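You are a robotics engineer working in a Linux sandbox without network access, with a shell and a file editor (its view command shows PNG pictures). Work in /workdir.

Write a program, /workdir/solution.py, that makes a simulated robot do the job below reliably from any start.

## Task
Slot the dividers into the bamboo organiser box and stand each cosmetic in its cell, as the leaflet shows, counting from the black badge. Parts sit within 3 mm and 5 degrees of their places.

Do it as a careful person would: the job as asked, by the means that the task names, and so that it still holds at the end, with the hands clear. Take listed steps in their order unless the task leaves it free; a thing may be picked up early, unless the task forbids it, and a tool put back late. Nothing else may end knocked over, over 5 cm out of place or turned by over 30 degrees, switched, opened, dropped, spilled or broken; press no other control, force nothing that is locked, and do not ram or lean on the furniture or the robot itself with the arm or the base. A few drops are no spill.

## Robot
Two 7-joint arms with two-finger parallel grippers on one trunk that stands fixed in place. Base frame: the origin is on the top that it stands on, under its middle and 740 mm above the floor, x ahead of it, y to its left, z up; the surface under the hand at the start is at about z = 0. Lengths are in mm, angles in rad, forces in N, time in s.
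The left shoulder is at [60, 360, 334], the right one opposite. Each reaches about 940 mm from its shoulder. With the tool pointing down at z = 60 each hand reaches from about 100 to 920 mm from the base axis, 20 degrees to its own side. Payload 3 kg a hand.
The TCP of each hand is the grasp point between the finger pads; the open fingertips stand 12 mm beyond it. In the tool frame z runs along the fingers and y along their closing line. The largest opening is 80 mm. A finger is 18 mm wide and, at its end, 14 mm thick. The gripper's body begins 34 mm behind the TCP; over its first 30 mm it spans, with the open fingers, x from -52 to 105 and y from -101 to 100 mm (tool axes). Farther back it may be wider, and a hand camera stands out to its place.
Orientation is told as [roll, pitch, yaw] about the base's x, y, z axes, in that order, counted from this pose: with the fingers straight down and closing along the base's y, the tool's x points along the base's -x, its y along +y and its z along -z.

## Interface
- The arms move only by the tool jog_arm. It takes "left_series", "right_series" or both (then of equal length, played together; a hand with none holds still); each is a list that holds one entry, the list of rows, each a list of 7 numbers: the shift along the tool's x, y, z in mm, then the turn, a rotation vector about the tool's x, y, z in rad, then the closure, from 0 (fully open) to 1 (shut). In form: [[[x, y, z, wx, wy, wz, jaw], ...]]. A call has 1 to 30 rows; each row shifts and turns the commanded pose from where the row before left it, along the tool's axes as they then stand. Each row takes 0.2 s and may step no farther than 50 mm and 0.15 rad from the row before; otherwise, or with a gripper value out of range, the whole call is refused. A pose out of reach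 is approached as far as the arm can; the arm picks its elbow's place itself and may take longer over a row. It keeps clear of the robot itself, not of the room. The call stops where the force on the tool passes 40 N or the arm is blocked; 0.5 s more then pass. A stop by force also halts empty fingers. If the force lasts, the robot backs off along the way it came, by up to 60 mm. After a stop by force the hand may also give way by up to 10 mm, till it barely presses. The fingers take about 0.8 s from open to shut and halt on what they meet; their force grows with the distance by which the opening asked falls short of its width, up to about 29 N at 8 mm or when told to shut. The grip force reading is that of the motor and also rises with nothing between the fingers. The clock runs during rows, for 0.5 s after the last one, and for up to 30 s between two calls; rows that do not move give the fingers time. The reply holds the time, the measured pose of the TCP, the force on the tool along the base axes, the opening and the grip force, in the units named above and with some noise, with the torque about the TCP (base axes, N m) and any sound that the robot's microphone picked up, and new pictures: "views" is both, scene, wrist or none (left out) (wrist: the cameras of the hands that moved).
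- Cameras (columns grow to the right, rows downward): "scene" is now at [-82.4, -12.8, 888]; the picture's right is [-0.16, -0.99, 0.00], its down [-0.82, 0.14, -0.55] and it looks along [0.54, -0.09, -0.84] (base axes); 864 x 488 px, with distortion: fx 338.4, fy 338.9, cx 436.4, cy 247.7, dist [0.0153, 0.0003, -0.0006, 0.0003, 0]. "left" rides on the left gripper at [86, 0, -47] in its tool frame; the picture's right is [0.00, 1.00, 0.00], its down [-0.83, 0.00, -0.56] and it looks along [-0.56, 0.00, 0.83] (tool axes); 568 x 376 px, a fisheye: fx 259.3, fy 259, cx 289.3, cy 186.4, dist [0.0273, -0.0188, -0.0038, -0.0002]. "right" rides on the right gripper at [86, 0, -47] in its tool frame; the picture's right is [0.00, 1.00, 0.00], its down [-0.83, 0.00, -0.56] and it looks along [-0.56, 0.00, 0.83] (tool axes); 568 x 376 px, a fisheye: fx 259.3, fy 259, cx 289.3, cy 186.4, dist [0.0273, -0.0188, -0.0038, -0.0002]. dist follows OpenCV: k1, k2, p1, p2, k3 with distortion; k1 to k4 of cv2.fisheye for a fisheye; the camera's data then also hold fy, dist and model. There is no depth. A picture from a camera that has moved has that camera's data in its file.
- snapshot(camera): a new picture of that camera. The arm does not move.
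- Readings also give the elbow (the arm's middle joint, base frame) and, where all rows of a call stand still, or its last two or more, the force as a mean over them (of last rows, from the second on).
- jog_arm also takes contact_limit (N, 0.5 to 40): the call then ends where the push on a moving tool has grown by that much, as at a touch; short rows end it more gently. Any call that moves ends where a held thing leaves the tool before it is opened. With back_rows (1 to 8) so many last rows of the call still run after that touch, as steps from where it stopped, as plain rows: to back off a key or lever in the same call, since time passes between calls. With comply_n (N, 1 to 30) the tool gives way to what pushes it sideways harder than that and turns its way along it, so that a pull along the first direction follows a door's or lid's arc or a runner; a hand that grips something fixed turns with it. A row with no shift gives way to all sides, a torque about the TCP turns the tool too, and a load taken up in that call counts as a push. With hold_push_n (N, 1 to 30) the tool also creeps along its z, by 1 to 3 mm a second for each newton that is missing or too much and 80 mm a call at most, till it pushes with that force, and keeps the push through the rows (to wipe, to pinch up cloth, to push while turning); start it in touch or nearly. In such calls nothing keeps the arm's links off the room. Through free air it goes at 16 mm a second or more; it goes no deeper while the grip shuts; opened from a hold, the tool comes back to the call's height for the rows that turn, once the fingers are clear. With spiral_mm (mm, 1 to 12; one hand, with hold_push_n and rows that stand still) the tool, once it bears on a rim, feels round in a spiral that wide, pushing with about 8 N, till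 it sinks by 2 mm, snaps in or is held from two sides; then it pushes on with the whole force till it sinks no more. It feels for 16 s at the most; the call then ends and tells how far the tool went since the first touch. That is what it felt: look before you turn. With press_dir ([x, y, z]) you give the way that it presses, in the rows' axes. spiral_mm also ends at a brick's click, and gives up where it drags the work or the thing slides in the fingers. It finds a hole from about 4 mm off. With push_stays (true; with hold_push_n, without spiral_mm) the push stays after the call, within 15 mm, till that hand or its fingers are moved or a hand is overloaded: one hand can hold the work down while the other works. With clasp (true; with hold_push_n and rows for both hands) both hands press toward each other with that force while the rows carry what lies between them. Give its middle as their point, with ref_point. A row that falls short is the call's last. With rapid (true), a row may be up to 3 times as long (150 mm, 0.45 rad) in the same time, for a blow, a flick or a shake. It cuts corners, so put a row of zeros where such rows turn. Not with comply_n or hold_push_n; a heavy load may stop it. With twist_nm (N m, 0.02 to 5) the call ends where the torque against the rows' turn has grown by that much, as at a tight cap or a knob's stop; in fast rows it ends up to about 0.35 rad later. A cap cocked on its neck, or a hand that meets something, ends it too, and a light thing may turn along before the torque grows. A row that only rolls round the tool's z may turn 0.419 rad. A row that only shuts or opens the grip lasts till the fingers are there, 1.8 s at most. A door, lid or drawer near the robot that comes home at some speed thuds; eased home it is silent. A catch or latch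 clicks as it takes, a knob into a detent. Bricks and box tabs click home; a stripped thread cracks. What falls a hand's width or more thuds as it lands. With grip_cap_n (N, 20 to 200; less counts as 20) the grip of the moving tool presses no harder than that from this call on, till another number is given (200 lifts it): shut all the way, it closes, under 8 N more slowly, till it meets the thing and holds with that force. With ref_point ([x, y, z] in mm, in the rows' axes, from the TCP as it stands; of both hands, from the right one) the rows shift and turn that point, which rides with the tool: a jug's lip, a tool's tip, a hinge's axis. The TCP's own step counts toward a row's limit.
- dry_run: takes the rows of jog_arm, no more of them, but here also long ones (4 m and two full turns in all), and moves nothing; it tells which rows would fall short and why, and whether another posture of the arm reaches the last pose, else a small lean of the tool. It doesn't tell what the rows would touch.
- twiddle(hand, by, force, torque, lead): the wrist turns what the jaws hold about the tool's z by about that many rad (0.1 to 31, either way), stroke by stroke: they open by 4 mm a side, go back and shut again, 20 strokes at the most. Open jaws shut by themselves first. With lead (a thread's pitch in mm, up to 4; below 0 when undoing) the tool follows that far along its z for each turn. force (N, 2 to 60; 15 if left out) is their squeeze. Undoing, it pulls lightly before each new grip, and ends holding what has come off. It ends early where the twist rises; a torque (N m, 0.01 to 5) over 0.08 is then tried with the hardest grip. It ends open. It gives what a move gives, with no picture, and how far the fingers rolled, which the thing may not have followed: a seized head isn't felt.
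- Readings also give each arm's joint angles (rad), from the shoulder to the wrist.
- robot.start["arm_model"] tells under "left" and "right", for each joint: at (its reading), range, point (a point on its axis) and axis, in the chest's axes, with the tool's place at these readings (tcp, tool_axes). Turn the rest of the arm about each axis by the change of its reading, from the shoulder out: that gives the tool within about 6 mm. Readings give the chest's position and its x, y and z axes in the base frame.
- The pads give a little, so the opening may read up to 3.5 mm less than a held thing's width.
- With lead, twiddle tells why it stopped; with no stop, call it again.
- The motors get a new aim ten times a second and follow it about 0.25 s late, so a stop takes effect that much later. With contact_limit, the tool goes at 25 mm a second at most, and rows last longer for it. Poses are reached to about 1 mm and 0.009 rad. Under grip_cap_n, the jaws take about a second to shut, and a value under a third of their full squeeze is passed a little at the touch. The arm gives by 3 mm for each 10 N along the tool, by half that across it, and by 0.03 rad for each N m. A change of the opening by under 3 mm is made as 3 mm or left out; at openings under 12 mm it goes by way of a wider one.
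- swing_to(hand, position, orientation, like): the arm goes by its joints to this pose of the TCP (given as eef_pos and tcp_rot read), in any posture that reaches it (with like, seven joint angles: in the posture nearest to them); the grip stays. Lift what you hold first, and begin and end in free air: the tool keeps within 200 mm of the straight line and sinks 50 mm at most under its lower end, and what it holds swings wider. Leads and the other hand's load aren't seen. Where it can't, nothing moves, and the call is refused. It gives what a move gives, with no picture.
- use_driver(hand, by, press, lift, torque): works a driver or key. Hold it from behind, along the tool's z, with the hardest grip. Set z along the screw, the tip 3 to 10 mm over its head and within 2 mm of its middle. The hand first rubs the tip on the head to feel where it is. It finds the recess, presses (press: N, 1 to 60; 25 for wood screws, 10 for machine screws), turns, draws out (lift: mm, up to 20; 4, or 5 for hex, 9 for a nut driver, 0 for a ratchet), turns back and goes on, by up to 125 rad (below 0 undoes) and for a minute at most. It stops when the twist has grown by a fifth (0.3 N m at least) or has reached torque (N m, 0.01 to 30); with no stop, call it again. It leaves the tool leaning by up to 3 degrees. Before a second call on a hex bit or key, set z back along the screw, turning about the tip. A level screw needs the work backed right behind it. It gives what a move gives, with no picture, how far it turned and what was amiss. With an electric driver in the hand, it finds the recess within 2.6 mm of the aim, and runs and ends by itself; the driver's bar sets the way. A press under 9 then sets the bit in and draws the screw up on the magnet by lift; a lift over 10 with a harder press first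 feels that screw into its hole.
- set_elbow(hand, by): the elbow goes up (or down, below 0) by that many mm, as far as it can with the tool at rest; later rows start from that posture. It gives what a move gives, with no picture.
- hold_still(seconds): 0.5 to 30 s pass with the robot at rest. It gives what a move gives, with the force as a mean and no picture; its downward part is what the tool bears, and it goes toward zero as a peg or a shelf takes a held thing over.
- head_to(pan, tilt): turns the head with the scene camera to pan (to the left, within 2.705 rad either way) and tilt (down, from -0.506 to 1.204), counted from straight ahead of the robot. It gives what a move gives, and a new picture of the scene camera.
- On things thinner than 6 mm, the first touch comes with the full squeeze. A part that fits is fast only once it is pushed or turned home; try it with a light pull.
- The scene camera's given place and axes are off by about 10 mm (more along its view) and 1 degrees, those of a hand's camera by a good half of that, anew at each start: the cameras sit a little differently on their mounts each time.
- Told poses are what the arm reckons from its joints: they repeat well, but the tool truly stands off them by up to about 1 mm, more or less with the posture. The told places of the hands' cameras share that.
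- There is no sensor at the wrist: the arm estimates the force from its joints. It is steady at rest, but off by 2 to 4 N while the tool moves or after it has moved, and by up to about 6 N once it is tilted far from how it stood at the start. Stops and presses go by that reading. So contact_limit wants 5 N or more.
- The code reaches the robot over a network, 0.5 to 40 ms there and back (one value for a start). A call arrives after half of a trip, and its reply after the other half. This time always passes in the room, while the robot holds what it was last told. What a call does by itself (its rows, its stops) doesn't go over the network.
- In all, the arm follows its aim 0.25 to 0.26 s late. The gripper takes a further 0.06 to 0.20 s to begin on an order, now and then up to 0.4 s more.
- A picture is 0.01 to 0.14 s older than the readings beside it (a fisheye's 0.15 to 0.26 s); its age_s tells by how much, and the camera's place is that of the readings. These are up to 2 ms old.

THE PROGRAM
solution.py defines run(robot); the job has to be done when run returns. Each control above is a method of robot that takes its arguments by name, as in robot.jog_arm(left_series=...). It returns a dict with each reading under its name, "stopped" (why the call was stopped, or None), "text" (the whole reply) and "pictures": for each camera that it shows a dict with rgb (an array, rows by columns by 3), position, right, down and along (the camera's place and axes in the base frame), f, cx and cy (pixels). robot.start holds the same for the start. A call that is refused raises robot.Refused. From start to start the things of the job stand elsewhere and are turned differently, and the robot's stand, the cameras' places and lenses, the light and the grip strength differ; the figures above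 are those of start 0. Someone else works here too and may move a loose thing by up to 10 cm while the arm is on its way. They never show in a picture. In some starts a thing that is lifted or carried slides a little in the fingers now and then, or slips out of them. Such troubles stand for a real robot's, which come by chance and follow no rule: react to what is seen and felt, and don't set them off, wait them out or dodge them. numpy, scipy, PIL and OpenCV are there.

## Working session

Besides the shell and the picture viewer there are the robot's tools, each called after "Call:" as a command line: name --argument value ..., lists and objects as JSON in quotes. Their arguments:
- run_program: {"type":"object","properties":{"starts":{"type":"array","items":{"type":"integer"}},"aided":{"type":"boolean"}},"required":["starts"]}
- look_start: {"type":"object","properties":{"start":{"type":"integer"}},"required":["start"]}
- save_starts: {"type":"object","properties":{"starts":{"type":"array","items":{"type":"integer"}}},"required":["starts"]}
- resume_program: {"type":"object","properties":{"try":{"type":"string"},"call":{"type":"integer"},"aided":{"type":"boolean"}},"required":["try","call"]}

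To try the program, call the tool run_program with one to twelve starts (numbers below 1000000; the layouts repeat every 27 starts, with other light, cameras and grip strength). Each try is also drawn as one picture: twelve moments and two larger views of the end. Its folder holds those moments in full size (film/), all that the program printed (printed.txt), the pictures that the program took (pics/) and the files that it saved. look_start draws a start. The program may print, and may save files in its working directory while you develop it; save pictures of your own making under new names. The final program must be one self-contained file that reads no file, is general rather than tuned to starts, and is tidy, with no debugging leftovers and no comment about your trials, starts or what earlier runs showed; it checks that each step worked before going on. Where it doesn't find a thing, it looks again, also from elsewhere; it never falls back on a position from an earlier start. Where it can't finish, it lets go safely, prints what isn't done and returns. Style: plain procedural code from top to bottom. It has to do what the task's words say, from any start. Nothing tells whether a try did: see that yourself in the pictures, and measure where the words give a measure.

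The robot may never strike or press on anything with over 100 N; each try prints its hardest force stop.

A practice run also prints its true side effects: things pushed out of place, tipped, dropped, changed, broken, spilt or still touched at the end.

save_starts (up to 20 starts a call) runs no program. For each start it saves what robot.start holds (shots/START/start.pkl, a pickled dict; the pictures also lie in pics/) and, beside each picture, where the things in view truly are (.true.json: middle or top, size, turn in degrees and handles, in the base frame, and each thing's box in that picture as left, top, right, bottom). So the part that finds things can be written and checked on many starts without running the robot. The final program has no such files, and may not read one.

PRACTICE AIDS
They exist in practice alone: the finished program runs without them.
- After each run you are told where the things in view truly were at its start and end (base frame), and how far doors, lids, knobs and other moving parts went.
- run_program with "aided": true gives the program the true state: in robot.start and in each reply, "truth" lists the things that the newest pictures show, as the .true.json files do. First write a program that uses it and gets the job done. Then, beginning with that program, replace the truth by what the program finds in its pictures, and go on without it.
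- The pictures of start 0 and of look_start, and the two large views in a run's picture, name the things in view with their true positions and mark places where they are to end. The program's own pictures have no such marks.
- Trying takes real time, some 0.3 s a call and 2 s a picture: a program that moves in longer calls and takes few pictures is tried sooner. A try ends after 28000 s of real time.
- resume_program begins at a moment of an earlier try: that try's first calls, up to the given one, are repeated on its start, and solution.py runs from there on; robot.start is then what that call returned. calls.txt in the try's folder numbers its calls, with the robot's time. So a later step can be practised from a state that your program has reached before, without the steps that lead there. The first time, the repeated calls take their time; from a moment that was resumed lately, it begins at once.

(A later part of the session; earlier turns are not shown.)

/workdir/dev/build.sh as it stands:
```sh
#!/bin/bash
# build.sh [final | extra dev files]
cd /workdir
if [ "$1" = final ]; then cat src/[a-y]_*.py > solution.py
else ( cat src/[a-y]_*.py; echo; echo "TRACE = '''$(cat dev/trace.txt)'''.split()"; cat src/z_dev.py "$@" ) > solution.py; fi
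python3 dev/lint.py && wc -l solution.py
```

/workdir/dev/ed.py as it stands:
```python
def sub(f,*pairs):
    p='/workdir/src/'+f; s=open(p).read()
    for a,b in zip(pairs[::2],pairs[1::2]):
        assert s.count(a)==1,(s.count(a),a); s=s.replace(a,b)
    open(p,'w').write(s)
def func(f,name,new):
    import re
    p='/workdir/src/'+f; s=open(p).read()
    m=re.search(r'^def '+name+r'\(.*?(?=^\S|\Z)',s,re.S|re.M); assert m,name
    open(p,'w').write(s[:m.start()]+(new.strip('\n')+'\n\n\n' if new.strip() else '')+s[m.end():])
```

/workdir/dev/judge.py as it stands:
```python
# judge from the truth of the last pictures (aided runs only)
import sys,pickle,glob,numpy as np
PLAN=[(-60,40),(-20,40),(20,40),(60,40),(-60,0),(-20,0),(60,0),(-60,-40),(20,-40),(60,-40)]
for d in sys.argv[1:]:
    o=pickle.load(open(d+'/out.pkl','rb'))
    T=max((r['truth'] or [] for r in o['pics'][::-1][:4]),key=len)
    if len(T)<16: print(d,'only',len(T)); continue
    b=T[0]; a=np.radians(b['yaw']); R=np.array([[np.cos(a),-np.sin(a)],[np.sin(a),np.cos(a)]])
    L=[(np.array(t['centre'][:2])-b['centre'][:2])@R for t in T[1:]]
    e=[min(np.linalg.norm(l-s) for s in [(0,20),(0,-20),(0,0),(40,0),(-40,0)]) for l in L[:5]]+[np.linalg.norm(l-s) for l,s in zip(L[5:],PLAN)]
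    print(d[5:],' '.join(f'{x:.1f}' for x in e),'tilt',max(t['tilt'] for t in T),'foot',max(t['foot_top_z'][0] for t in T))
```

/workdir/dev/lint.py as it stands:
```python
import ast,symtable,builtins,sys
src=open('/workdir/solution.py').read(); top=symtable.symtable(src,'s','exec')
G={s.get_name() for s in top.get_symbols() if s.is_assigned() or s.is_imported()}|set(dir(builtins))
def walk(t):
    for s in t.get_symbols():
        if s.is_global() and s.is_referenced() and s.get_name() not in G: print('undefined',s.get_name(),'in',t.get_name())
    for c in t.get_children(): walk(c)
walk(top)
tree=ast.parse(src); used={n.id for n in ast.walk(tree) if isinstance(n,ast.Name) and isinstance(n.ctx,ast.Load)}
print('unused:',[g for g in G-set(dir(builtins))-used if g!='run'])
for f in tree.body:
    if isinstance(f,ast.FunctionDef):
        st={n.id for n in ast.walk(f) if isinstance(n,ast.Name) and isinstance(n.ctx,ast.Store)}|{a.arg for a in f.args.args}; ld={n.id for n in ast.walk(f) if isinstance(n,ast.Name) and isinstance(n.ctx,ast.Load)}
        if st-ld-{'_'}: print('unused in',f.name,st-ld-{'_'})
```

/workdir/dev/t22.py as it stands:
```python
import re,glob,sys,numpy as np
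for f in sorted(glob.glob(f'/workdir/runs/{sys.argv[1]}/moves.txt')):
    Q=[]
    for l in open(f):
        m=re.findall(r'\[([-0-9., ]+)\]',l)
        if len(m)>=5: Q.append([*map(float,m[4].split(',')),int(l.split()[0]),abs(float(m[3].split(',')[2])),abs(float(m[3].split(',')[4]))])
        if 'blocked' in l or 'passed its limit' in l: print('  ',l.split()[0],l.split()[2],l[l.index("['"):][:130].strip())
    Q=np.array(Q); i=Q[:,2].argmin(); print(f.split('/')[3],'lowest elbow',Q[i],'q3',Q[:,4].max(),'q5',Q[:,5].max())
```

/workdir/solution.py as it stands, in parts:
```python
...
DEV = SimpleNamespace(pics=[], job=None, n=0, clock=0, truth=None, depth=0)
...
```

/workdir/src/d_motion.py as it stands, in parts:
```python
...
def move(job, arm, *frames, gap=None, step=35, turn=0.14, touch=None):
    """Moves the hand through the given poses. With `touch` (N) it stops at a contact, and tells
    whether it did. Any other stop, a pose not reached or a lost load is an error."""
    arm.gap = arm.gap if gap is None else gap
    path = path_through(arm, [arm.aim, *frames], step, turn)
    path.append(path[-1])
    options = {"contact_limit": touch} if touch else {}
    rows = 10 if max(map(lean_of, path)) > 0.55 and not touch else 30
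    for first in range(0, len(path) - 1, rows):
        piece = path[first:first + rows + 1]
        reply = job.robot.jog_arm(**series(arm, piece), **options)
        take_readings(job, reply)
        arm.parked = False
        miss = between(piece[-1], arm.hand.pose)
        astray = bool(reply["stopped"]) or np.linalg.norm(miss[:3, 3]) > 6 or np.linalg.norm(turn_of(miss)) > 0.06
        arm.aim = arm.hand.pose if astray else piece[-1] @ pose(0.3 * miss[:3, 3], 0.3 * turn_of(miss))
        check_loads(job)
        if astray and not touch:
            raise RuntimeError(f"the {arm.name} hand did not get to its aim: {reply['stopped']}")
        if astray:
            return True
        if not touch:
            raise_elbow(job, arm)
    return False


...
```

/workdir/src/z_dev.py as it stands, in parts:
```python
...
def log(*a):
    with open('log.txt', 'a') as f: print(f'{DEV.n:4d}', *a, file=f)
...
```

```bash
cd /workdir && cat > dev/mv.sh <<'EOF'
#!/bin/bash
awk -v a=$2 -v b=$3 '$1>=a && $1<=b' /workdir/runs/$1/moves.txt | python3 -c "
import sys,re
for l in sys.stdin:
    m=re.findall(r'\[([-0-9., ]+)\]',l); w=l.split(); R=lambda s,n=None:str([round(float(x),n) for x in s.split(',')]).replace(',','')
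    print(w[0],w[2][-20:],w[3][0],w[4],R(m[0]),R(m[1],1),R(m[3],1),R(m[4]) if len(m)>4 else '',l[l.index('[\''):].strip()[2:${W:-110}] if '[\'' in l else '')
"
EOF
chmod +x dev/mv.sh; W=60 dev/mv.sh 049_start61 86 135
```

```text
86 close_on/travel/move l 0 [193 -79 168] [-0.0 0.2 -2.3] [0.5 0.1 0.8 2.4 -0.4 0.8 -0.7] [112 264 642] left hand out of reach, approached as far as the arm can: 
87 k_up/close_on/travel l 4 [193 -78 102] [-0.0 0.3 -2.3] [0.6 0.3 0.7 2.4 -0.7 0.8 -0.4] [167 223 610] 
88 close_on/travel/move l 0 [193 -78 102] [-0.0 0.3 -2.3] [0.8 0.3 0.5 2.4 -0.6 0.8 -0.5] [143 217 616] left hand out of reach, approached as far as the arm can: 
91 _up/pick_up/close_on l 18 [207 -62 26] [0.0 0.3 -2.3] [0.8 0.5 0.4 2.4 -0.8 0.6 -0.3] [179 181 580] 
92 _up/pick_up/close_on l 1 [207 -62 26] [0.0 0.3 -2.3] [0.8 0.5 0.4 2.4 -0.8 0.6 -0.3] [179 181 580] 
93 ith/stand_up/pick_up l 7 [208 -62 88] [0.0 0.3 -2.3] [0.8 0.3 0.5 2.4 -0.6 0.7 -0.5] [149 219 615] 
94 tand_up/pick_up/move l 0 [208 -62 88] [0.0 0.3 -2.3] [0.8 0.3 0.5 2.4 -0.6 0.7 -0.5] [149 219 615] left hand out of reach, approached as far as the arm can: 
95 with/stand_up/travel l 10 [398 -82 117] [0.0 0.0 -1.6] [0.5 0.4 0.4 2.2 -0.3 0.6 -0.5] [210 238 597] 
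96 with/stand_up/travel l 8 [397 -82 118] [0.0 -0.8 -1.6] [-0.3 0.8 1.0 2.5 -0.1 -0.2 -1.1] [328 362 521] 
97 stand_up/travel/move l 0 [397 -83 118] [0.0 -0.8 -1.6] [0.3 0.6 0.3 2.2 -1.3 -0.5 0.3] [290 265 546] left hand out of reach, approached as far as the arm can: 
98 d_up/close_on/travel r 10 [477 -314 370] [-0.0 -0.0 0.6] [0.4 -0.4 -0.3 2.4 -0.1 1.2 -0.4] [12 -403 654] 
99 d_up/close_on/travel r 10 [397 -172 235] [0.4 -0.5 0.9] [1.0 -0.5 -0.7 2.9 0.7 0.5 -1.2] [51 -463 644] 
100 close_on/travel/move r 0 [397 -172 235] [0.4 -0.5 0.9] [0.9 -0.4 -0.5 2.8 0.8 0.6 -1.3] [43 -442 650] right hand out of reach, approached as far as the arm can:
101 d_up/close_on/travel r 3 [397 -172 208] [0.5 -0.6 0.8] [1.0 -0.4 -0.7 2.8 1.0 0.6 -1.6] [73 -433 652] 
102 close_on/travel/move r 0 [397 -172 208] [0.5 -0.6 0.8] [0.8 -0.3 -0.5 2.8 1.1 0.7 -1.6] [66 -407 657] right hand out of reach, approached as far as the arm can:
105 th/stand_up/close_on r 18 [397 -114 151] [0.4 -0.6 0.9] [0.9 -0.0 -0.4 2.7 1.5 0.6 -1.8] [123 -330 653] 
106 th/stand_up/close_on r 1 [397 -114 151] [0.4 -0.6 0.9] [0.9 -0.0 -0.4 2.7 1.5 0.6 -1.8] [123 -330 653] 
107 with/stand_up/let_go l 1 [397 -82 118] [0.0 -0.8 -1.6] [0.3 0.6 0.3 2.2 -1.3 -0.5 0.3] [290 266 545] 
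108 with/stand_up/let_go l 10 [397 -12 188] [0.0 -0.8 -1.6] [-0.1 0.4 0.6 2.3 -1.8 -0.5 0.7] [261 339 591] 
109 stand_up/let_go/move l 0 [397 -12 188] [0.0 -0.8 -1.6] [-0.1 0.4 0.6 2.3 -1.8 -0.5 0.7] [261 339 591] left hand out of reach, approached as far as the arm can: 
110 with/stand_up/let_go l 2 [397 -4 195] [0.0 -0.8 -1.6] [-0.1 0.4 0.6 2.3 -1.8 -0.5 0.7] [254 343 596] 
111 stand_up/let_go/move l 0 [397 -4 195] [0.0 -0.8 -1.6] [-0.1 0.4 0.6 2.3 -1.8 -0.5 0.7] [254 343 596] left hand out of reach, approached as far as the arm can: 
112 set_down/park/travel l 10 [397 -4 246] [0.0 -0.6 -1.6] [-0.2 0.4 0.9 2.0 -2.8 -0.6 1.9] [231 331 611] left hand out of reach, approached as far as the arm can: 
113 ds/attempt/free_hand r 7 [397 -114 211] [0.4 -0.6 0.9] [0.9 -0.3 -0.4 2.8 1.2 0.6 -1.6] [80 -382 659] 
115 t/free_hand/set_down l 0 [620 570 370] [0.0 -0.0 -0.0] [-0.4 0.1 0.1 1.8 -0.0 1.2 -0.4] [173 405 637] 
116 set_down/park/travel l 4 [620 570 370] [0.0 -0.0 -0.0] [-0.4 0.1 0.1 1.8 -0.0 1.2 -0.4] [173 405 637] 
118 wn/hover_over/travel r 10 [366 -127 152] [0.0 0.0 1.0] [0.6 -0.1 0.1 2.8 0.0 0.5 -0.4] [91 -331 658] 
119 wn/hover_over/travel r 3 [365 -127 92] [0.0 0.0 1.0] [0.6 0.1 0.1 2.8 -0.0 0.3 -0.4] [146 -298 643] 
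122 _hand/set_down/lower r 6 [365 -127 78] [0.0 0.0 1.0] [0.6 0.1 0.1 2.8 -0.0 0.3 -0.4] [159 -290 637] 
123 _hand/set_down/lower r 13 [366 -127 71] [0.0 0.0 1.0] [0.6 0.2 0.1 2.8 -0.1 0.2 -0.4] [167 -286 634] stopped in row 12 (right hand): the force on the tool chan
124 hand/set_down/let_go r 1 [366 -127 71] [0.0 0.0 1.0] [0.6 0.2 0.1 2.8 -0.1 0.2 -0.4] [167 -286 634] 
125 hand/set_down/let_go r 9 [366 -127 146] [0.0 0.0 1.0] [0.6 -0.1 0.1 2.8 0.0 0.5 -0.4] [96 -328 657] 
126 ds/attempt/free_hand r 2 [366 -127 168] [0.0 0.0 1.0] [0.6 -0.2 0.1 2.8 0.0 0.6 -0.4] [77 -339 660] 
127 look/park/travel r 23 [618 -571 371] [0.0 0.0 -0.0] [0.0 0.1 -0.4 1.8 0.1 1.2 -0.4] [177 -390 637] 
129 overview/look/travel l 24 [414 36 246] [0.0 -0.1 -2.4] [0.2 -0.1 0.5 2.4 0.2 0.8 -1.8] [94 312 655] 
132 look/park/travel l 24 [620 570 370] [-0.0 0.0 0.0] [-0.4 0.1 0.0 1.8 -0.0 1.2 -0.4] [174 405 637] 
134 overview/look/travel r 30 [302 145 369] [0.0 -0.1 -2.4] [1.0 0.1 0.1 1.9 0.0 1.3 -2.8] [108 -268 644] 
135 overview/look/travel r 5 [304 145 247] [0.0 -0.1 -2.4] [1.0 0.2 0.2 2.0 -0.0 1.0 -2.8] [128 -240 630] 
```

```bash
cd /workdir && dev/build.sh dev/stress.py; df -h /workdir | tail -1
```

```text
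unused: ['sys']
1863 solution.py
/dev/vda        252G  2.7G   79G   4% /
```

Call:
run_program --starts '[1310]' --aided true

```text
start 1310: the program ran to its end; ended at 3562 s after 2059 calls; force stops 0; side effects: organiser lipstick red on the floor; organiser varnish purple broken; picture: runs/050_start1310/film.png
truly, at the start (base frame, mm): bamboo organiser box middle [560.0, -100.0, 29.0], turned 90.0 degrees; long divider middle [620.0, -330.0, 26.0], turned 90.0 degrees; long divider middle [565.0, -330.0, 26.0], turned 90.0 degrees; short divider middle [505.0, -330.0, 26.0], turned 90.0 degrees; short divider middle [450.0, -330.0, 26.0], turned 90.0 degrees; short divider middle [395.0, -330.0, 26.0], turned 90.0 degrees; nail varnish middle [540.0, 120.0, 45.0], turned 90.0 degrees; nail varnish middle [390.0, 50.0, 45.0], turned 90.0 degrees; nail varnish middle [615.0, 50.0, 45.0], turned 90.0 degrees; nail varnish middle [465.0, 120.0, 45.0], turned 90.0 degrees; lipstick tube middle [615.0, 190.0, 46.0], turned 90.0 degrees; lipstick tube middle [465.0, 50.0, 46.0], turned 90.0 degrees; lipstick tube middle [390.0, 120.0, 46.0], turned 90.0 degrees; balm stick middle [465.0, 190.0, 39.0], turned 90.0 degrees; balm stick middle [540.0, 50.0, 39.0], turned 90.0 degrees; balm stick middle [615.0, 120.0, 39.0], turned 90.0 degrees
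truly, at the end (base frame, mm): bamboo organiser box middle [561.0, -101.0, 29.0], turned 90.0 degrees; long divider middle [581.0, -102.0, 32.0], turned 90.0 degrees; long divider middle [541.0, -102.0, 32.0], turned 90.0 degrees; short divider middle [561.0, -62.0, 32.0], turned 0.0 degrees; short divider middle [561.0, -102.0, 32.0], turned 0.0 degrees; short divider middle [561.0, -141.0, 32.0], turned 180.0 degrees; nail varnish middle [521.0, -160.0, 51.0], turned -153.0 degrees; nail varnish middle [520.0, -121.0, 51.0], turned 91.0 degrees; nail varnish middle [521.0, -42.0, 51.0], turned 94.0 degrees; lipstick tube middle [561.0, -162.0, 52.0], turned 94.0 degrees; lipstick tube middle [1837.0, 150.0, -728.0], turned 37.0 degrees; lipstick tube middle [561.0, -42.0, 52.0], turned 116.0 degrees; balm stick middle [602.0, -161.0, 45.0], turned 120.0 degrees; balm stick middle [600.0, -81.0, 45.0], turned -157.0 degrees; balm stick middle [600.0, -41.0, 45.0], turned -33.0 degrees; peg middle [425.0, 400.0, 8.0], turned 80.0 degrees
Setback: the white long divider slipped out of the fingers.
Setback: the white long divider slipped out of the fingers.
Setback: the black short divider slipped out of the fingers.
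Setback: the black short divider slipped out of the fingers.
Setback: the black short divider slipped out of the fingers.
Setback: the black short divider is not where it was.
Setback: the black short divider slipped out of the fingers.
Setback: the purple varnish slipped out of the fingers.
Setback: the red varnish slipped out of the fingers.
Setback: the purple varnish is not in sight.
Setback: the purple varnish is not in sight.
Setback: the red lipstick slipped out of the fingers.
Setback: the red lipstick is not in sight.
Setback: the red lipstick is not in sight.
Setback: the blue balm slipped out of the fingers.
Setback: the yellow balm slipped out of the fingers.
Not in place: purple varnish, red lipstick.
```

```bash
cd /workdir && python3 dev/judge.py runs/050*; python3 dev/t22.py '050*'
```

```text
050_start1310 1.0 1.0 1.0 1.0 0.0 1.0 1.0 6742.4 1.0 1.0 1304.5 1.0 1.0 1.0 1.0 tilt 90 foot 14.0
050_start1310 lowest elbow [2.470e+02 1.110e+02 4.320e+02 1.854e+03 4.000e-01 4.000e-01] q3 2.8 q5 2.1
```

```bash
cd /workdir; ls runs | tail -4; grep -h INJECT runs/050*/log.txt | sed 's/  */ /g' | cut -c1-110; python3 - <<'EOF'
import pickle,re,glob,numpy as np
# natural slips of cosmetics in the aided runs without injected drops: where the hand was, and where the part ended
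for d in sorted(glob.glob('/workdir/runs/0[1-4]*/log.txt')):
    L=open(d).read()
    if 'INJECT' in L: continue
    ev=re.findall(r'^ *(\d+) ERR \S+ the (.*?) slipped',L,re.M)
    if not ev: continue
    o=pickle.load(open(d.replace('log.txt','out.pkl'),'rb')); M={int(l.split()[0]):l for l in open(d.replace('log.txt','moves.txt'))}
    for n,name in ev:
        n=int(n); k=max(m for m in M if m<=n); l=M[k]; b=[r for r in o['pics'] if r['n']<k and r['truth']]; a=[r for r in o['pics'] if r['n']>n and r['truth']]
        if not a or not b: continue
        A=max(a[:3],key=lambda r:len(r['truth']))['truth']; B=max(b[-3:],key=lambda r:(len(r['truth']),r['n']))['truth']
        ch=[(t['name'][:6],[round(x) for x in t['centre']],t['tilt']) for t in A if all(np.linalg.norm(np.subtract(t['centre'],u['centre']))>4 for u in B if u['name']==t['name'])]
        print(d.split('/')[3].replace('start',''),n,name,l.split()[2][-22:],re.findall(r'\[.*?\]',l)[0],ch[:3])
EOF
```

```text
048_start1201
048_start88
049_start61
050_start1310
 126 INJECT white long divider 0.66 <[ 549.1 -180. 82.5] y90.1 t3.5>
 233 INJECT white long divider 0 <[ 620.2 -331.5 81.2] y89.9 t7.0>
 319 INJECT black short divider 0 <[ 506.4 -328.8 81.6] y-89.7 t7.1>
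 485 INJECT black short divider 0 <[ 395.4 -330.2 81.3] y89.9 t2.5>
 772 INJECT black short divider 0 <[ 408.9 -209.2 81.6] y-179.8 t5.3>
 948 INJECT purple varnish 0 <[614.6 48.8 100.3] y88.4 t2.5>
1043 INJECT red varnish 0.88 <[ 520. -123.8 125.8] y-7.3 t8.6>
1449 INJECT red lipstick 0.8 <[538.6 -84. 138.6] y151.9 t4.4>
1696 INJECT blue balm 0.02 <[538.7 51.1 143.6] y-86.8 t5.4>
1767 INJECT yellow balm 0.79 <[604.9 -6.1 95.5] y-94.7 t2.5>
021_12 121 white long divider empt/deal_with/pick_up [564.5, -330.3, 94.9] []
021_12 273 black short divider empt/deal_with/pick_up [449.6, -329.4, 86.1] []
021_12 630 green balm empt/deal_with/pick_up [465.3, 190.8, 118.8] []
027_15 140 white long divider empt/deal_with/pick_up [619.8, -328.6, 77.6] []
027_18 121 white long divider empt/deal_with/pick_up [564.5, -330.7, 84.3] []
027_20 427 green balm empt/deal_with/pick_up [465.4, 189.9, 105.8] [('balm s', [498, 218, 23], 90)]
043_34 205 black short divider empt/deal_with/pick_up [589.9, -230.7, 74.3] []
```

```bash
cd /workdir && cat > /tmp/e.py <<'EOF'
exec(open('dev/ed.py').read())
sub('d_motion.py','''a pose not reached or a lost load is an error."""''','''a pose not reached or a lost load is an error.
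    A leaning hand moves in shorter calls, so that its elbow is raised more often."""''')
EOF
python3 /tmp/e.py; dev/build.sh final; cp solution.py dev/final_v2.py; python3 - <<'EOF'
import re
s=open('/workdir/solution.py').read(); compile(s,'solution.py','exec')
print(max(map(len,s.split('\n'))), len(re.findall(r'\n{4,}',s)), [len(m.group())-22 for m in re.finditer(r'\n*# -{20}',s)])
print(re.findall(r'open\(|pickle|truth|DEV|log\(\'|INJECT',s), len(re.findall(r'print\(',s)))
EOF
```

```text
unused: []
1764 solution.py
118 0 [3, 3, 3, 3, 3, 3, 3, 3, 3, 3, 3]
[] 2
```

Call:
run_program --starts '[115,1422,1533,1648,1759]'

```text
start 115: the program ran to its end; ended at 1993 s after 1146 calls; force stops 0; side effects: none; picture: runs/051_start115/film.png
truly, at the start (base frame, mm): bamboo organiser box middle [467.0, -28.0, 29.0], turned 135.0 degrees; long divider middle [672.0, -148.0, 26.0], turned 135.0 degrees; long divider middle [633.0, -187.0, 26.0], turned 135.0 degrees; short divider middle [590.0, -230.0, 26.0], turned 135.0 degrees; short divider middle [552.0, -269.0, 26.0], turned 135.0 degrees; short divider middle [513.0, -308.0, 26.0], turned 135.0 degrees; nail varnish middle [297.0, 113.0, 45.0], turned 135.0 degrees; nail varnish middle [240.0, -42.0, 45.0], turned 135.0 degrees; nail varnish middle [400.0, 117.0, 45.0], turned 135.0 degrees; nail varnish middle [244.0, 60.0, 45.0], turned 135.0 degrees; lipstick tube middle [301.0, 216.0, 46.0], turned 135.0 degrees; lipstick tube middle [293.0, 11.0, 46.0], turned 135.0 degrees; lipstick tube middle [191.0, 7.0, 46.0], turned 135.0 degrees; balm stick middle [194.0, 110.0, 39.0], turned 135.0 degrees; balm stick middle [346.0, 64.0, 39.0], turned 135.0 degrees; balm stick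 middle [350.0, 166.0, 39.0], turned 135.0 degrees
truly, at the end (base frame, mm): bamboo organiser box middle [466.0, -29.0, 29.0], turned 134.0 degrees; long divider middle [481.0, -15.0, 32.0], turned 134.0 degrees; long divider middle [452.0, -43.0, 32.0], turned 134.0 degrees; short divider middle [466.0, -29.0, 32.0], turned -136.0 degrees; short divider middle [494.0, -58.0, 32.0], turned 44.0 degrees; short divider middle [439.0, -1.0, 32.0], turned -136.0 degrees; nail varnish middle [479.0, -99.0, 51.0], turned 136.0 degrees; nail varnish middle [451.0, -70.0, 51.0], turned -132.0 degrees; nail varnish middle [424.0, -43.0, 51.0], turned 134.0 degrees; nail varnish middle [396.0, -13.0, 51.0], turned -39.0 degrees; lipstick tube middle [509.0, -71.0, 52.0], turned 118.0 degrees; lipstick tube middle [481.0, -43.0, 52.0], turned 121.0 degrees; lipstick tube middle [425.0, 14.0, 52.0], turned -126.0 degrees; balm stick middle [537.0, -44.0, 45.0], turned 41.0 degrees; balm stick middle [482.0, 13.0, 45.0], turned 154.0 degrees; balm stick middle [453.0, 42.0, 45.0], turned -151.0 degrees
Setback: the yellow varnish is not where it was.
Setback: the left hand did not get to its aim: None.
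Setback: the left hand did not get to its aim: None.
All parts are in place.

start 1422: the program ran to its end; ended at 962 s after 594 calls; force stops 0; side effects: none; picture: runs/051_start1422/film.png
truly, at the start (base frame, mm): bamboo organiser box middle [560.0, -100.0, 29.0], turned 90.0 degrees; long divider middle [620.0, -330.0, 26.0], turned 90.0 degrees; long divider middle [565.0, -330.0, 26.0], turned 90.0 degrees; short divider middle [505.0, -330.0, 26.0], turned 90.0 degrees; short divider middle [450.0, -330.0, 26.0], turned 90.0 degrees; short divider middle [395.0, -330.0, 26.0], turned 90.0 degrees; nail varnish middle [540.0, 120.0, 45.0], turned 90.0 degrees; nail varnish middle [390.0, 50.0, 45.0], turned 90.0 degrees; nail varnish middle [615.0, 50.0, 45.0], turned 90.0 degrees; nail varnish middle [465.0, 120.0, 45.0], turned 90.0 degrees; lipstick tube middle [615.0, 190.0, 46.0], turned 90.0 degrees; lipstick tube middle [465.0, 50.0, 46.0], turned 90.0 degrees; lipstick tube middle [390.0, 120.0, 46.0], turned 90.0 degrees; balm stick middle [465.0, 190.0, 39.0], turned 90.0 degrees; balm stick middle [540.0, 50.0, 39.0], turned 90.0 degrees; balm stick middle [615.0, 120.0, 39.0], turned 90.0 degrees
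truly, at the end (base frame, mm): bamboo organiser box middle [561.0, -101.0, 29.0], turned 90.0 degrees; long divider middle [581.0, -101.0, 32.0], turned 90.0 degrees; long divider middle [541.0, -101.0, 32.0], turned 90.0 degrees; short divider middle [561.0, -61.0, 32.0], turned 0.0 degrees; short divider middle [561.0, -101.0, 32.0], turned -180.0 degrees; short divider middle [561.0, -141.0, 32.0], turned -180.0 degrees; nail varnish middle [522.0, -162.0, 51.0], turned 88.0 degrees; nail varnish middle [521.0, -122.0, 51.0], turned 92.0 degrees; nail varnish middle [522.0, -81.0, 51.0], turned 86.0 degrees; nail varnish middle [521.0, -41.0, 51.0], turned 94.0 degrees; lipstick tube middle [561.0, -161.0, 52.0], turned 83.0 degrees; lipstick tube middle [562.0, -121.0, 52.0], turned 123.0 degrees; lipstick tube middle [561.0, -42.0, 52.0], turned 120.0 degrees; balm stick middle [601.0, -161.0, 45.0], turned 106.0 degrees; balm stick middle [602.0, -80.0, 45.0], turned 91.0 degrees; balm stick middle [601.0, -41.0, 45.0], turned 117.0 degrees
Setback: the black short divider slipped out of the fingers.
Setback: the pink lipstick slipped out of the fingers.
Setback: the pink lipstick slipped out of the fingers.
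All parts are in place.

start 1533: the program ran to its end; ended at 844 s after 531 calls; force stops 0; side effects: none; picture: runs/051_start1533/film.png
truly, at the start (base frame, mm): bamboo organiser box middle [560.0, -100.0, 29.0], turned 90.0 degrees; long divider middle [620.0, -330.0, 26.0], turned 90.0 degrees; long divider middle [565.0, -330.0, 26.0], turned 90.0 degrees; short divider middle [505.0, -330.0, 26.0], turned 90.0 degrees; short divider middle [450.0, -330.0, 26.0], turned 90.0 degrees; short divider middle [395.0, -330.0, 26.0], turned 90.0 degrees; nail varnish middle [540.0, 120.0, 45.0], turned 90.0 degrees; nail varnish middle [390.0, 50.0, 45.0], turned 90.0 degrees; nail varnish middle [615.0, 50.0, 45.0], turned 90.0 degrees; nail varnish middle [465.0, 120.0, 45.0], turned 90.0 degrees; lipstick tube middle [615.0, 190.0, 46.0], turned 90.0 degrees; lipstick tube middle [465.0, 50.0, 46.0], turned 90.0 degrees; lipstick tube middle [390.0, 120.0, 46.0], turned 90.0 degrees; balm stick middle [465.0, 190.0, 39.0], turned 90.0 degrees; balm stick middle [540.0, 50.0, 39.0], turned 90.0 degrees; balm stick middle [615.0, 120.0, 39.0], turned 90.0 degrees
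truly, at the end (base frame, mm): bamboo organiser box middle [560.0, -102.0, 29.0], turned 90.0 degrees; long divider middle [581.0, -102.0, 32.0], turned 90.0 degrees; long divider middle [541.0, -101.0, 32.0], turned 90.0 degrees; short divider middle [561.0, -101.0, 32.0], turned 0.0 degrees; short divider middle [560.0, -141.0, 32.0], turned 180.0 degrees; short divider middle [561.0, -61.0, 32.0], turned 178.0 degrees; nail varnish middle [521.0, -161.0, 51.0], turned 93.0 degrees; nail varnish middle [520.0, -121.0, 51.0], turned 93.0 degrees; nail varnish middle [520.0, -82.0, 51.0], turned 95.0 degrees; nail varnish middle [521.0, -42.0, 51.0], turned 92.0 degrees; lipstick tube middle [562.0, -162.0, 52.0], turned 102.0 degrees; lipstick tube middle [560.0, -120.0, 52.0], turned 121.0 degrees; lipstick tube middle [561.0, -42.0, 52.0], turned 124.0 degrees; balm stick middle [600.0, -163.0, 45.0], turned 110.0 degrees; balm stick middle [600.0, -82.0, 45.0], turned 90.0 degrees; balm stick middle [601.0, -41.0, 45.0], turned 118.0 degrees
All parts are in place.

start 1648: the program ran to its end; ended at 970 s after 561 calls; force stops 0; side effects: none; picture: runs/051_start1648/film.png
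truly, at the start (base frame, mm): bamboo organiser box middle [467.0, -28.0, 29.0], turned 135.0 degrees; long divider middle [672.0, -148.0, 26.0], turned 135.0 degrees; long divider middle [633.0, -187.0, 26.0], turned 135.0 degrees; short divider middle [590.0, -230.0, 26.0], turned 135.0 degrees; short divider middle [552.0, -269.0, 26.0], turned 135.0 degrees; short divider middle [513.0, -308.0, 26.0], turned 135.0 degrees; nail varnish middle [297.0, 113.0, 45.0], turned 135.0 degrees; nail varnish middle [240.0, -42.0, 45.0], turned 135.0 degrees; nail varnish middle [400.0, 117.0, 45.0], turned 135.0 degrees; nail varnish middle [244.0, 60.0, 45.0], turned 135.0 degrees; lipstick tube middle [301.0, 216.0, 46.0], turned 135.0 degrees; lipstick tube middle [293.0, 11.0, 46.0], turned 135.0 degrees; lipstick tube middle [191.0, 7.0, 46.0], turned 135.0 degrees; balm stick middle [194.0, 110.0, 39.0], turned 135.0 degrees; balm stick middle [346.0, 64.0, 39.0], turned 135.0 degrees; balm stick middle [350.0, 166.0, 39.0], turned 135.0 degrees
truly, at the end (base frame, mm): bamboo organiser box middle [467.0, -29.0, 29.0], turned 135.0 degrees; long divider middle [481.0, -15.0, 32.0], turned 135.0 degrees; long divider middle [453.0, -43.0, 32.0], turned 135.0 degrees; short divider middle [468.0, -29.0, 32.0], turned 45.0 degrees; short divider middle [496.0, -57.0, 32.0], turned 45.0 degrees; short divider middle [440.0, -1.0, 32.0], turned 45.0 degrees; nail varnish middle [481.0, -99.0, 51.0], turned 139.0 degrees; nail varnish middle [453.0, -71.0, 51.0], turned 149.0 degrees; nail varnish middle [426.0, -44.0, 51.0], turned 135.0 degrees; nail varnish middle [396.0, -15.0, 51.0], turned 137.0 degrees; lipstick tube middle [510.0, -71.0, 52.0], turned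 124.0 degrees; lipstick tube middle [481.0, -43.0, 52.0], turned 128.0 degrees; lipstick tube middle [424.0, 14.0, 52.0], turned 118.0 degrees; balm stick middle [538.0, -43.0, 45.0], turned 82.0 degrees; balm stick middle [481.0, 13.0, 45.0], turned 153.0 degrees; balm stick middle [453.0, 41.0, 45.0], turned 124.0 degrees
Setback: the black short divider slipped out of the fingers.
All parts are in place.

start 1759: the program ran to its end; ended at 954 s after 588 calls; force stops 0; side effects: none; picture: runs/051_start1759/film.png
truly, at the start (base frame, mm): bamboo organiser box middle [560.0, -100.0, 29.0], turned 90.0 degrees; long divider middle [620.0, -330.0, 26.0], turned 90.0 degrees; long divider middle [565.0, -330.0, 26.0], turned 90.0 degrees; short divider middle [505.0, -330.0, 26.0], turned 90.0 degrees; short divider middle [450.0, -330.0, 26.0], turned 90.0 degrees; short divider middle [395.0, -330.0, 26.0], turned 90.0 degrees; nail varnish middle [540.0, 120.0, 45.0], turned 90.0 degrees; nail varnish middle [390.0, 50.0, 45.0], turned 90.0 degrees; nail varnish middle [615.0, 50.0, 45.0], turned 90.0 degrees; nail varnish middle [465.0, 120.0, 45.0], turned 90.0 degrees; lipstick tube middle [615.0, 190.0, 46.0], turned 90.0 degrees; lipstick tube middle [465.0, 50.0, 46.0], turned 90.0 degrees; lipstick tube middle [390.0, 120.0, 46.0], turned 90.0 degrees; balm stick middle [465.0, 190.0, 39.0], turned 90.0 degrees; balm stick middle [540.0, 50.0, 39.0], turned 90.0 degrees; balm stick middle [615.0, 120.0, 39.0], turned 90.0 degrees
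truly, at the end (base frame, mm): bamboo organiser box middle [560.0, -101.0, 29.0], turned 90.0 degrees; long divider middle [580.0, -101.0, 32.0], turned 90.0 degrees; long divider middle [540.0, -102.0, 32.0], turned 90.0 degrees; short divider middle [560.0, -101.0, 32.0], turned 1.0 degrees; short divider middle [560.0, -141.0, 32.0], turned -180.0 degrees; short divider middle [560.0, -61.0, 32.0], turned 0.0 degrees; nail varnish middle [521.0, -161.0, 51.0], turned 88.0 degrees; nail varnish middle [520.0, -122.0, 51.0], turned 88.0 degrees; nail varnish middle [520.0, -82.0, 51.0], turned 94.0 degrees; nail varnish middle [519.0, -42.0, 51.0], turned 86.0 degrees; lipstick tube middle [561.0, -161.0, 52.0], turned 96.0 degrees; lipstick tube middle [560.0, -122.0, 52.0], turned 117.0 degrees; lipstick tube middle [560.0, -42.0, 52.0], turned 116.0 degrees; balm stick middle [601.0, -160.0, 45.0], turned 116.0 degrees; balm stick middle [599.0, -81.0, 45.0], turned 146.0 degrees; balm stick middle [599.0, -41.0, 45.0], turned 111.0 degrees
Setback: the blue balm slipped out of the fingers.
All parts are in place.
```

```bash
cd /workdir; L=$(ls runs/051_start115/pics | grep png); echo $L | tr ' ' '\n' | sed -n 40,62p | tr '\n' ' '; python3 - <<'EOF'
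import glob
from PIL import Image,ImageDraw
f=sorted(glob.glob('/workdir/runs/051_start115/pics/*.png'),key=lambda p:int(p.split('/')[-1].split('_')[0]))
f=[p for p in f if 212<=int(p.split('/')[-1].split('_')[0])][:12]
W=Image.new('RGB',(1600,795))
for i,p in enumerate(f):
    im=Image.open(p).convert('RGB').resize((400,265)); ImageDraw.Draw(im).text((4,4),p.split('/')[-1],fill='yellow'); W.paste(im,((i%4)*400,(i//4)*265))
W.save('/workdir/dev/m.png')
EOF
```

```text
1129_right.png 113_left.png 1140_right.png 1151_left.png 1164_left.png 1177_right.png 117_left.png 1186_right.png 1194_right.png 1198_right.png 1202_right.png 1207_right.png 1212_left.png 128_right.png 134_right.png 138_right.png 143_right.png 147_right.png 154_right.png 159_right.png 167_right.png 176_right.png 180_right.png 
```

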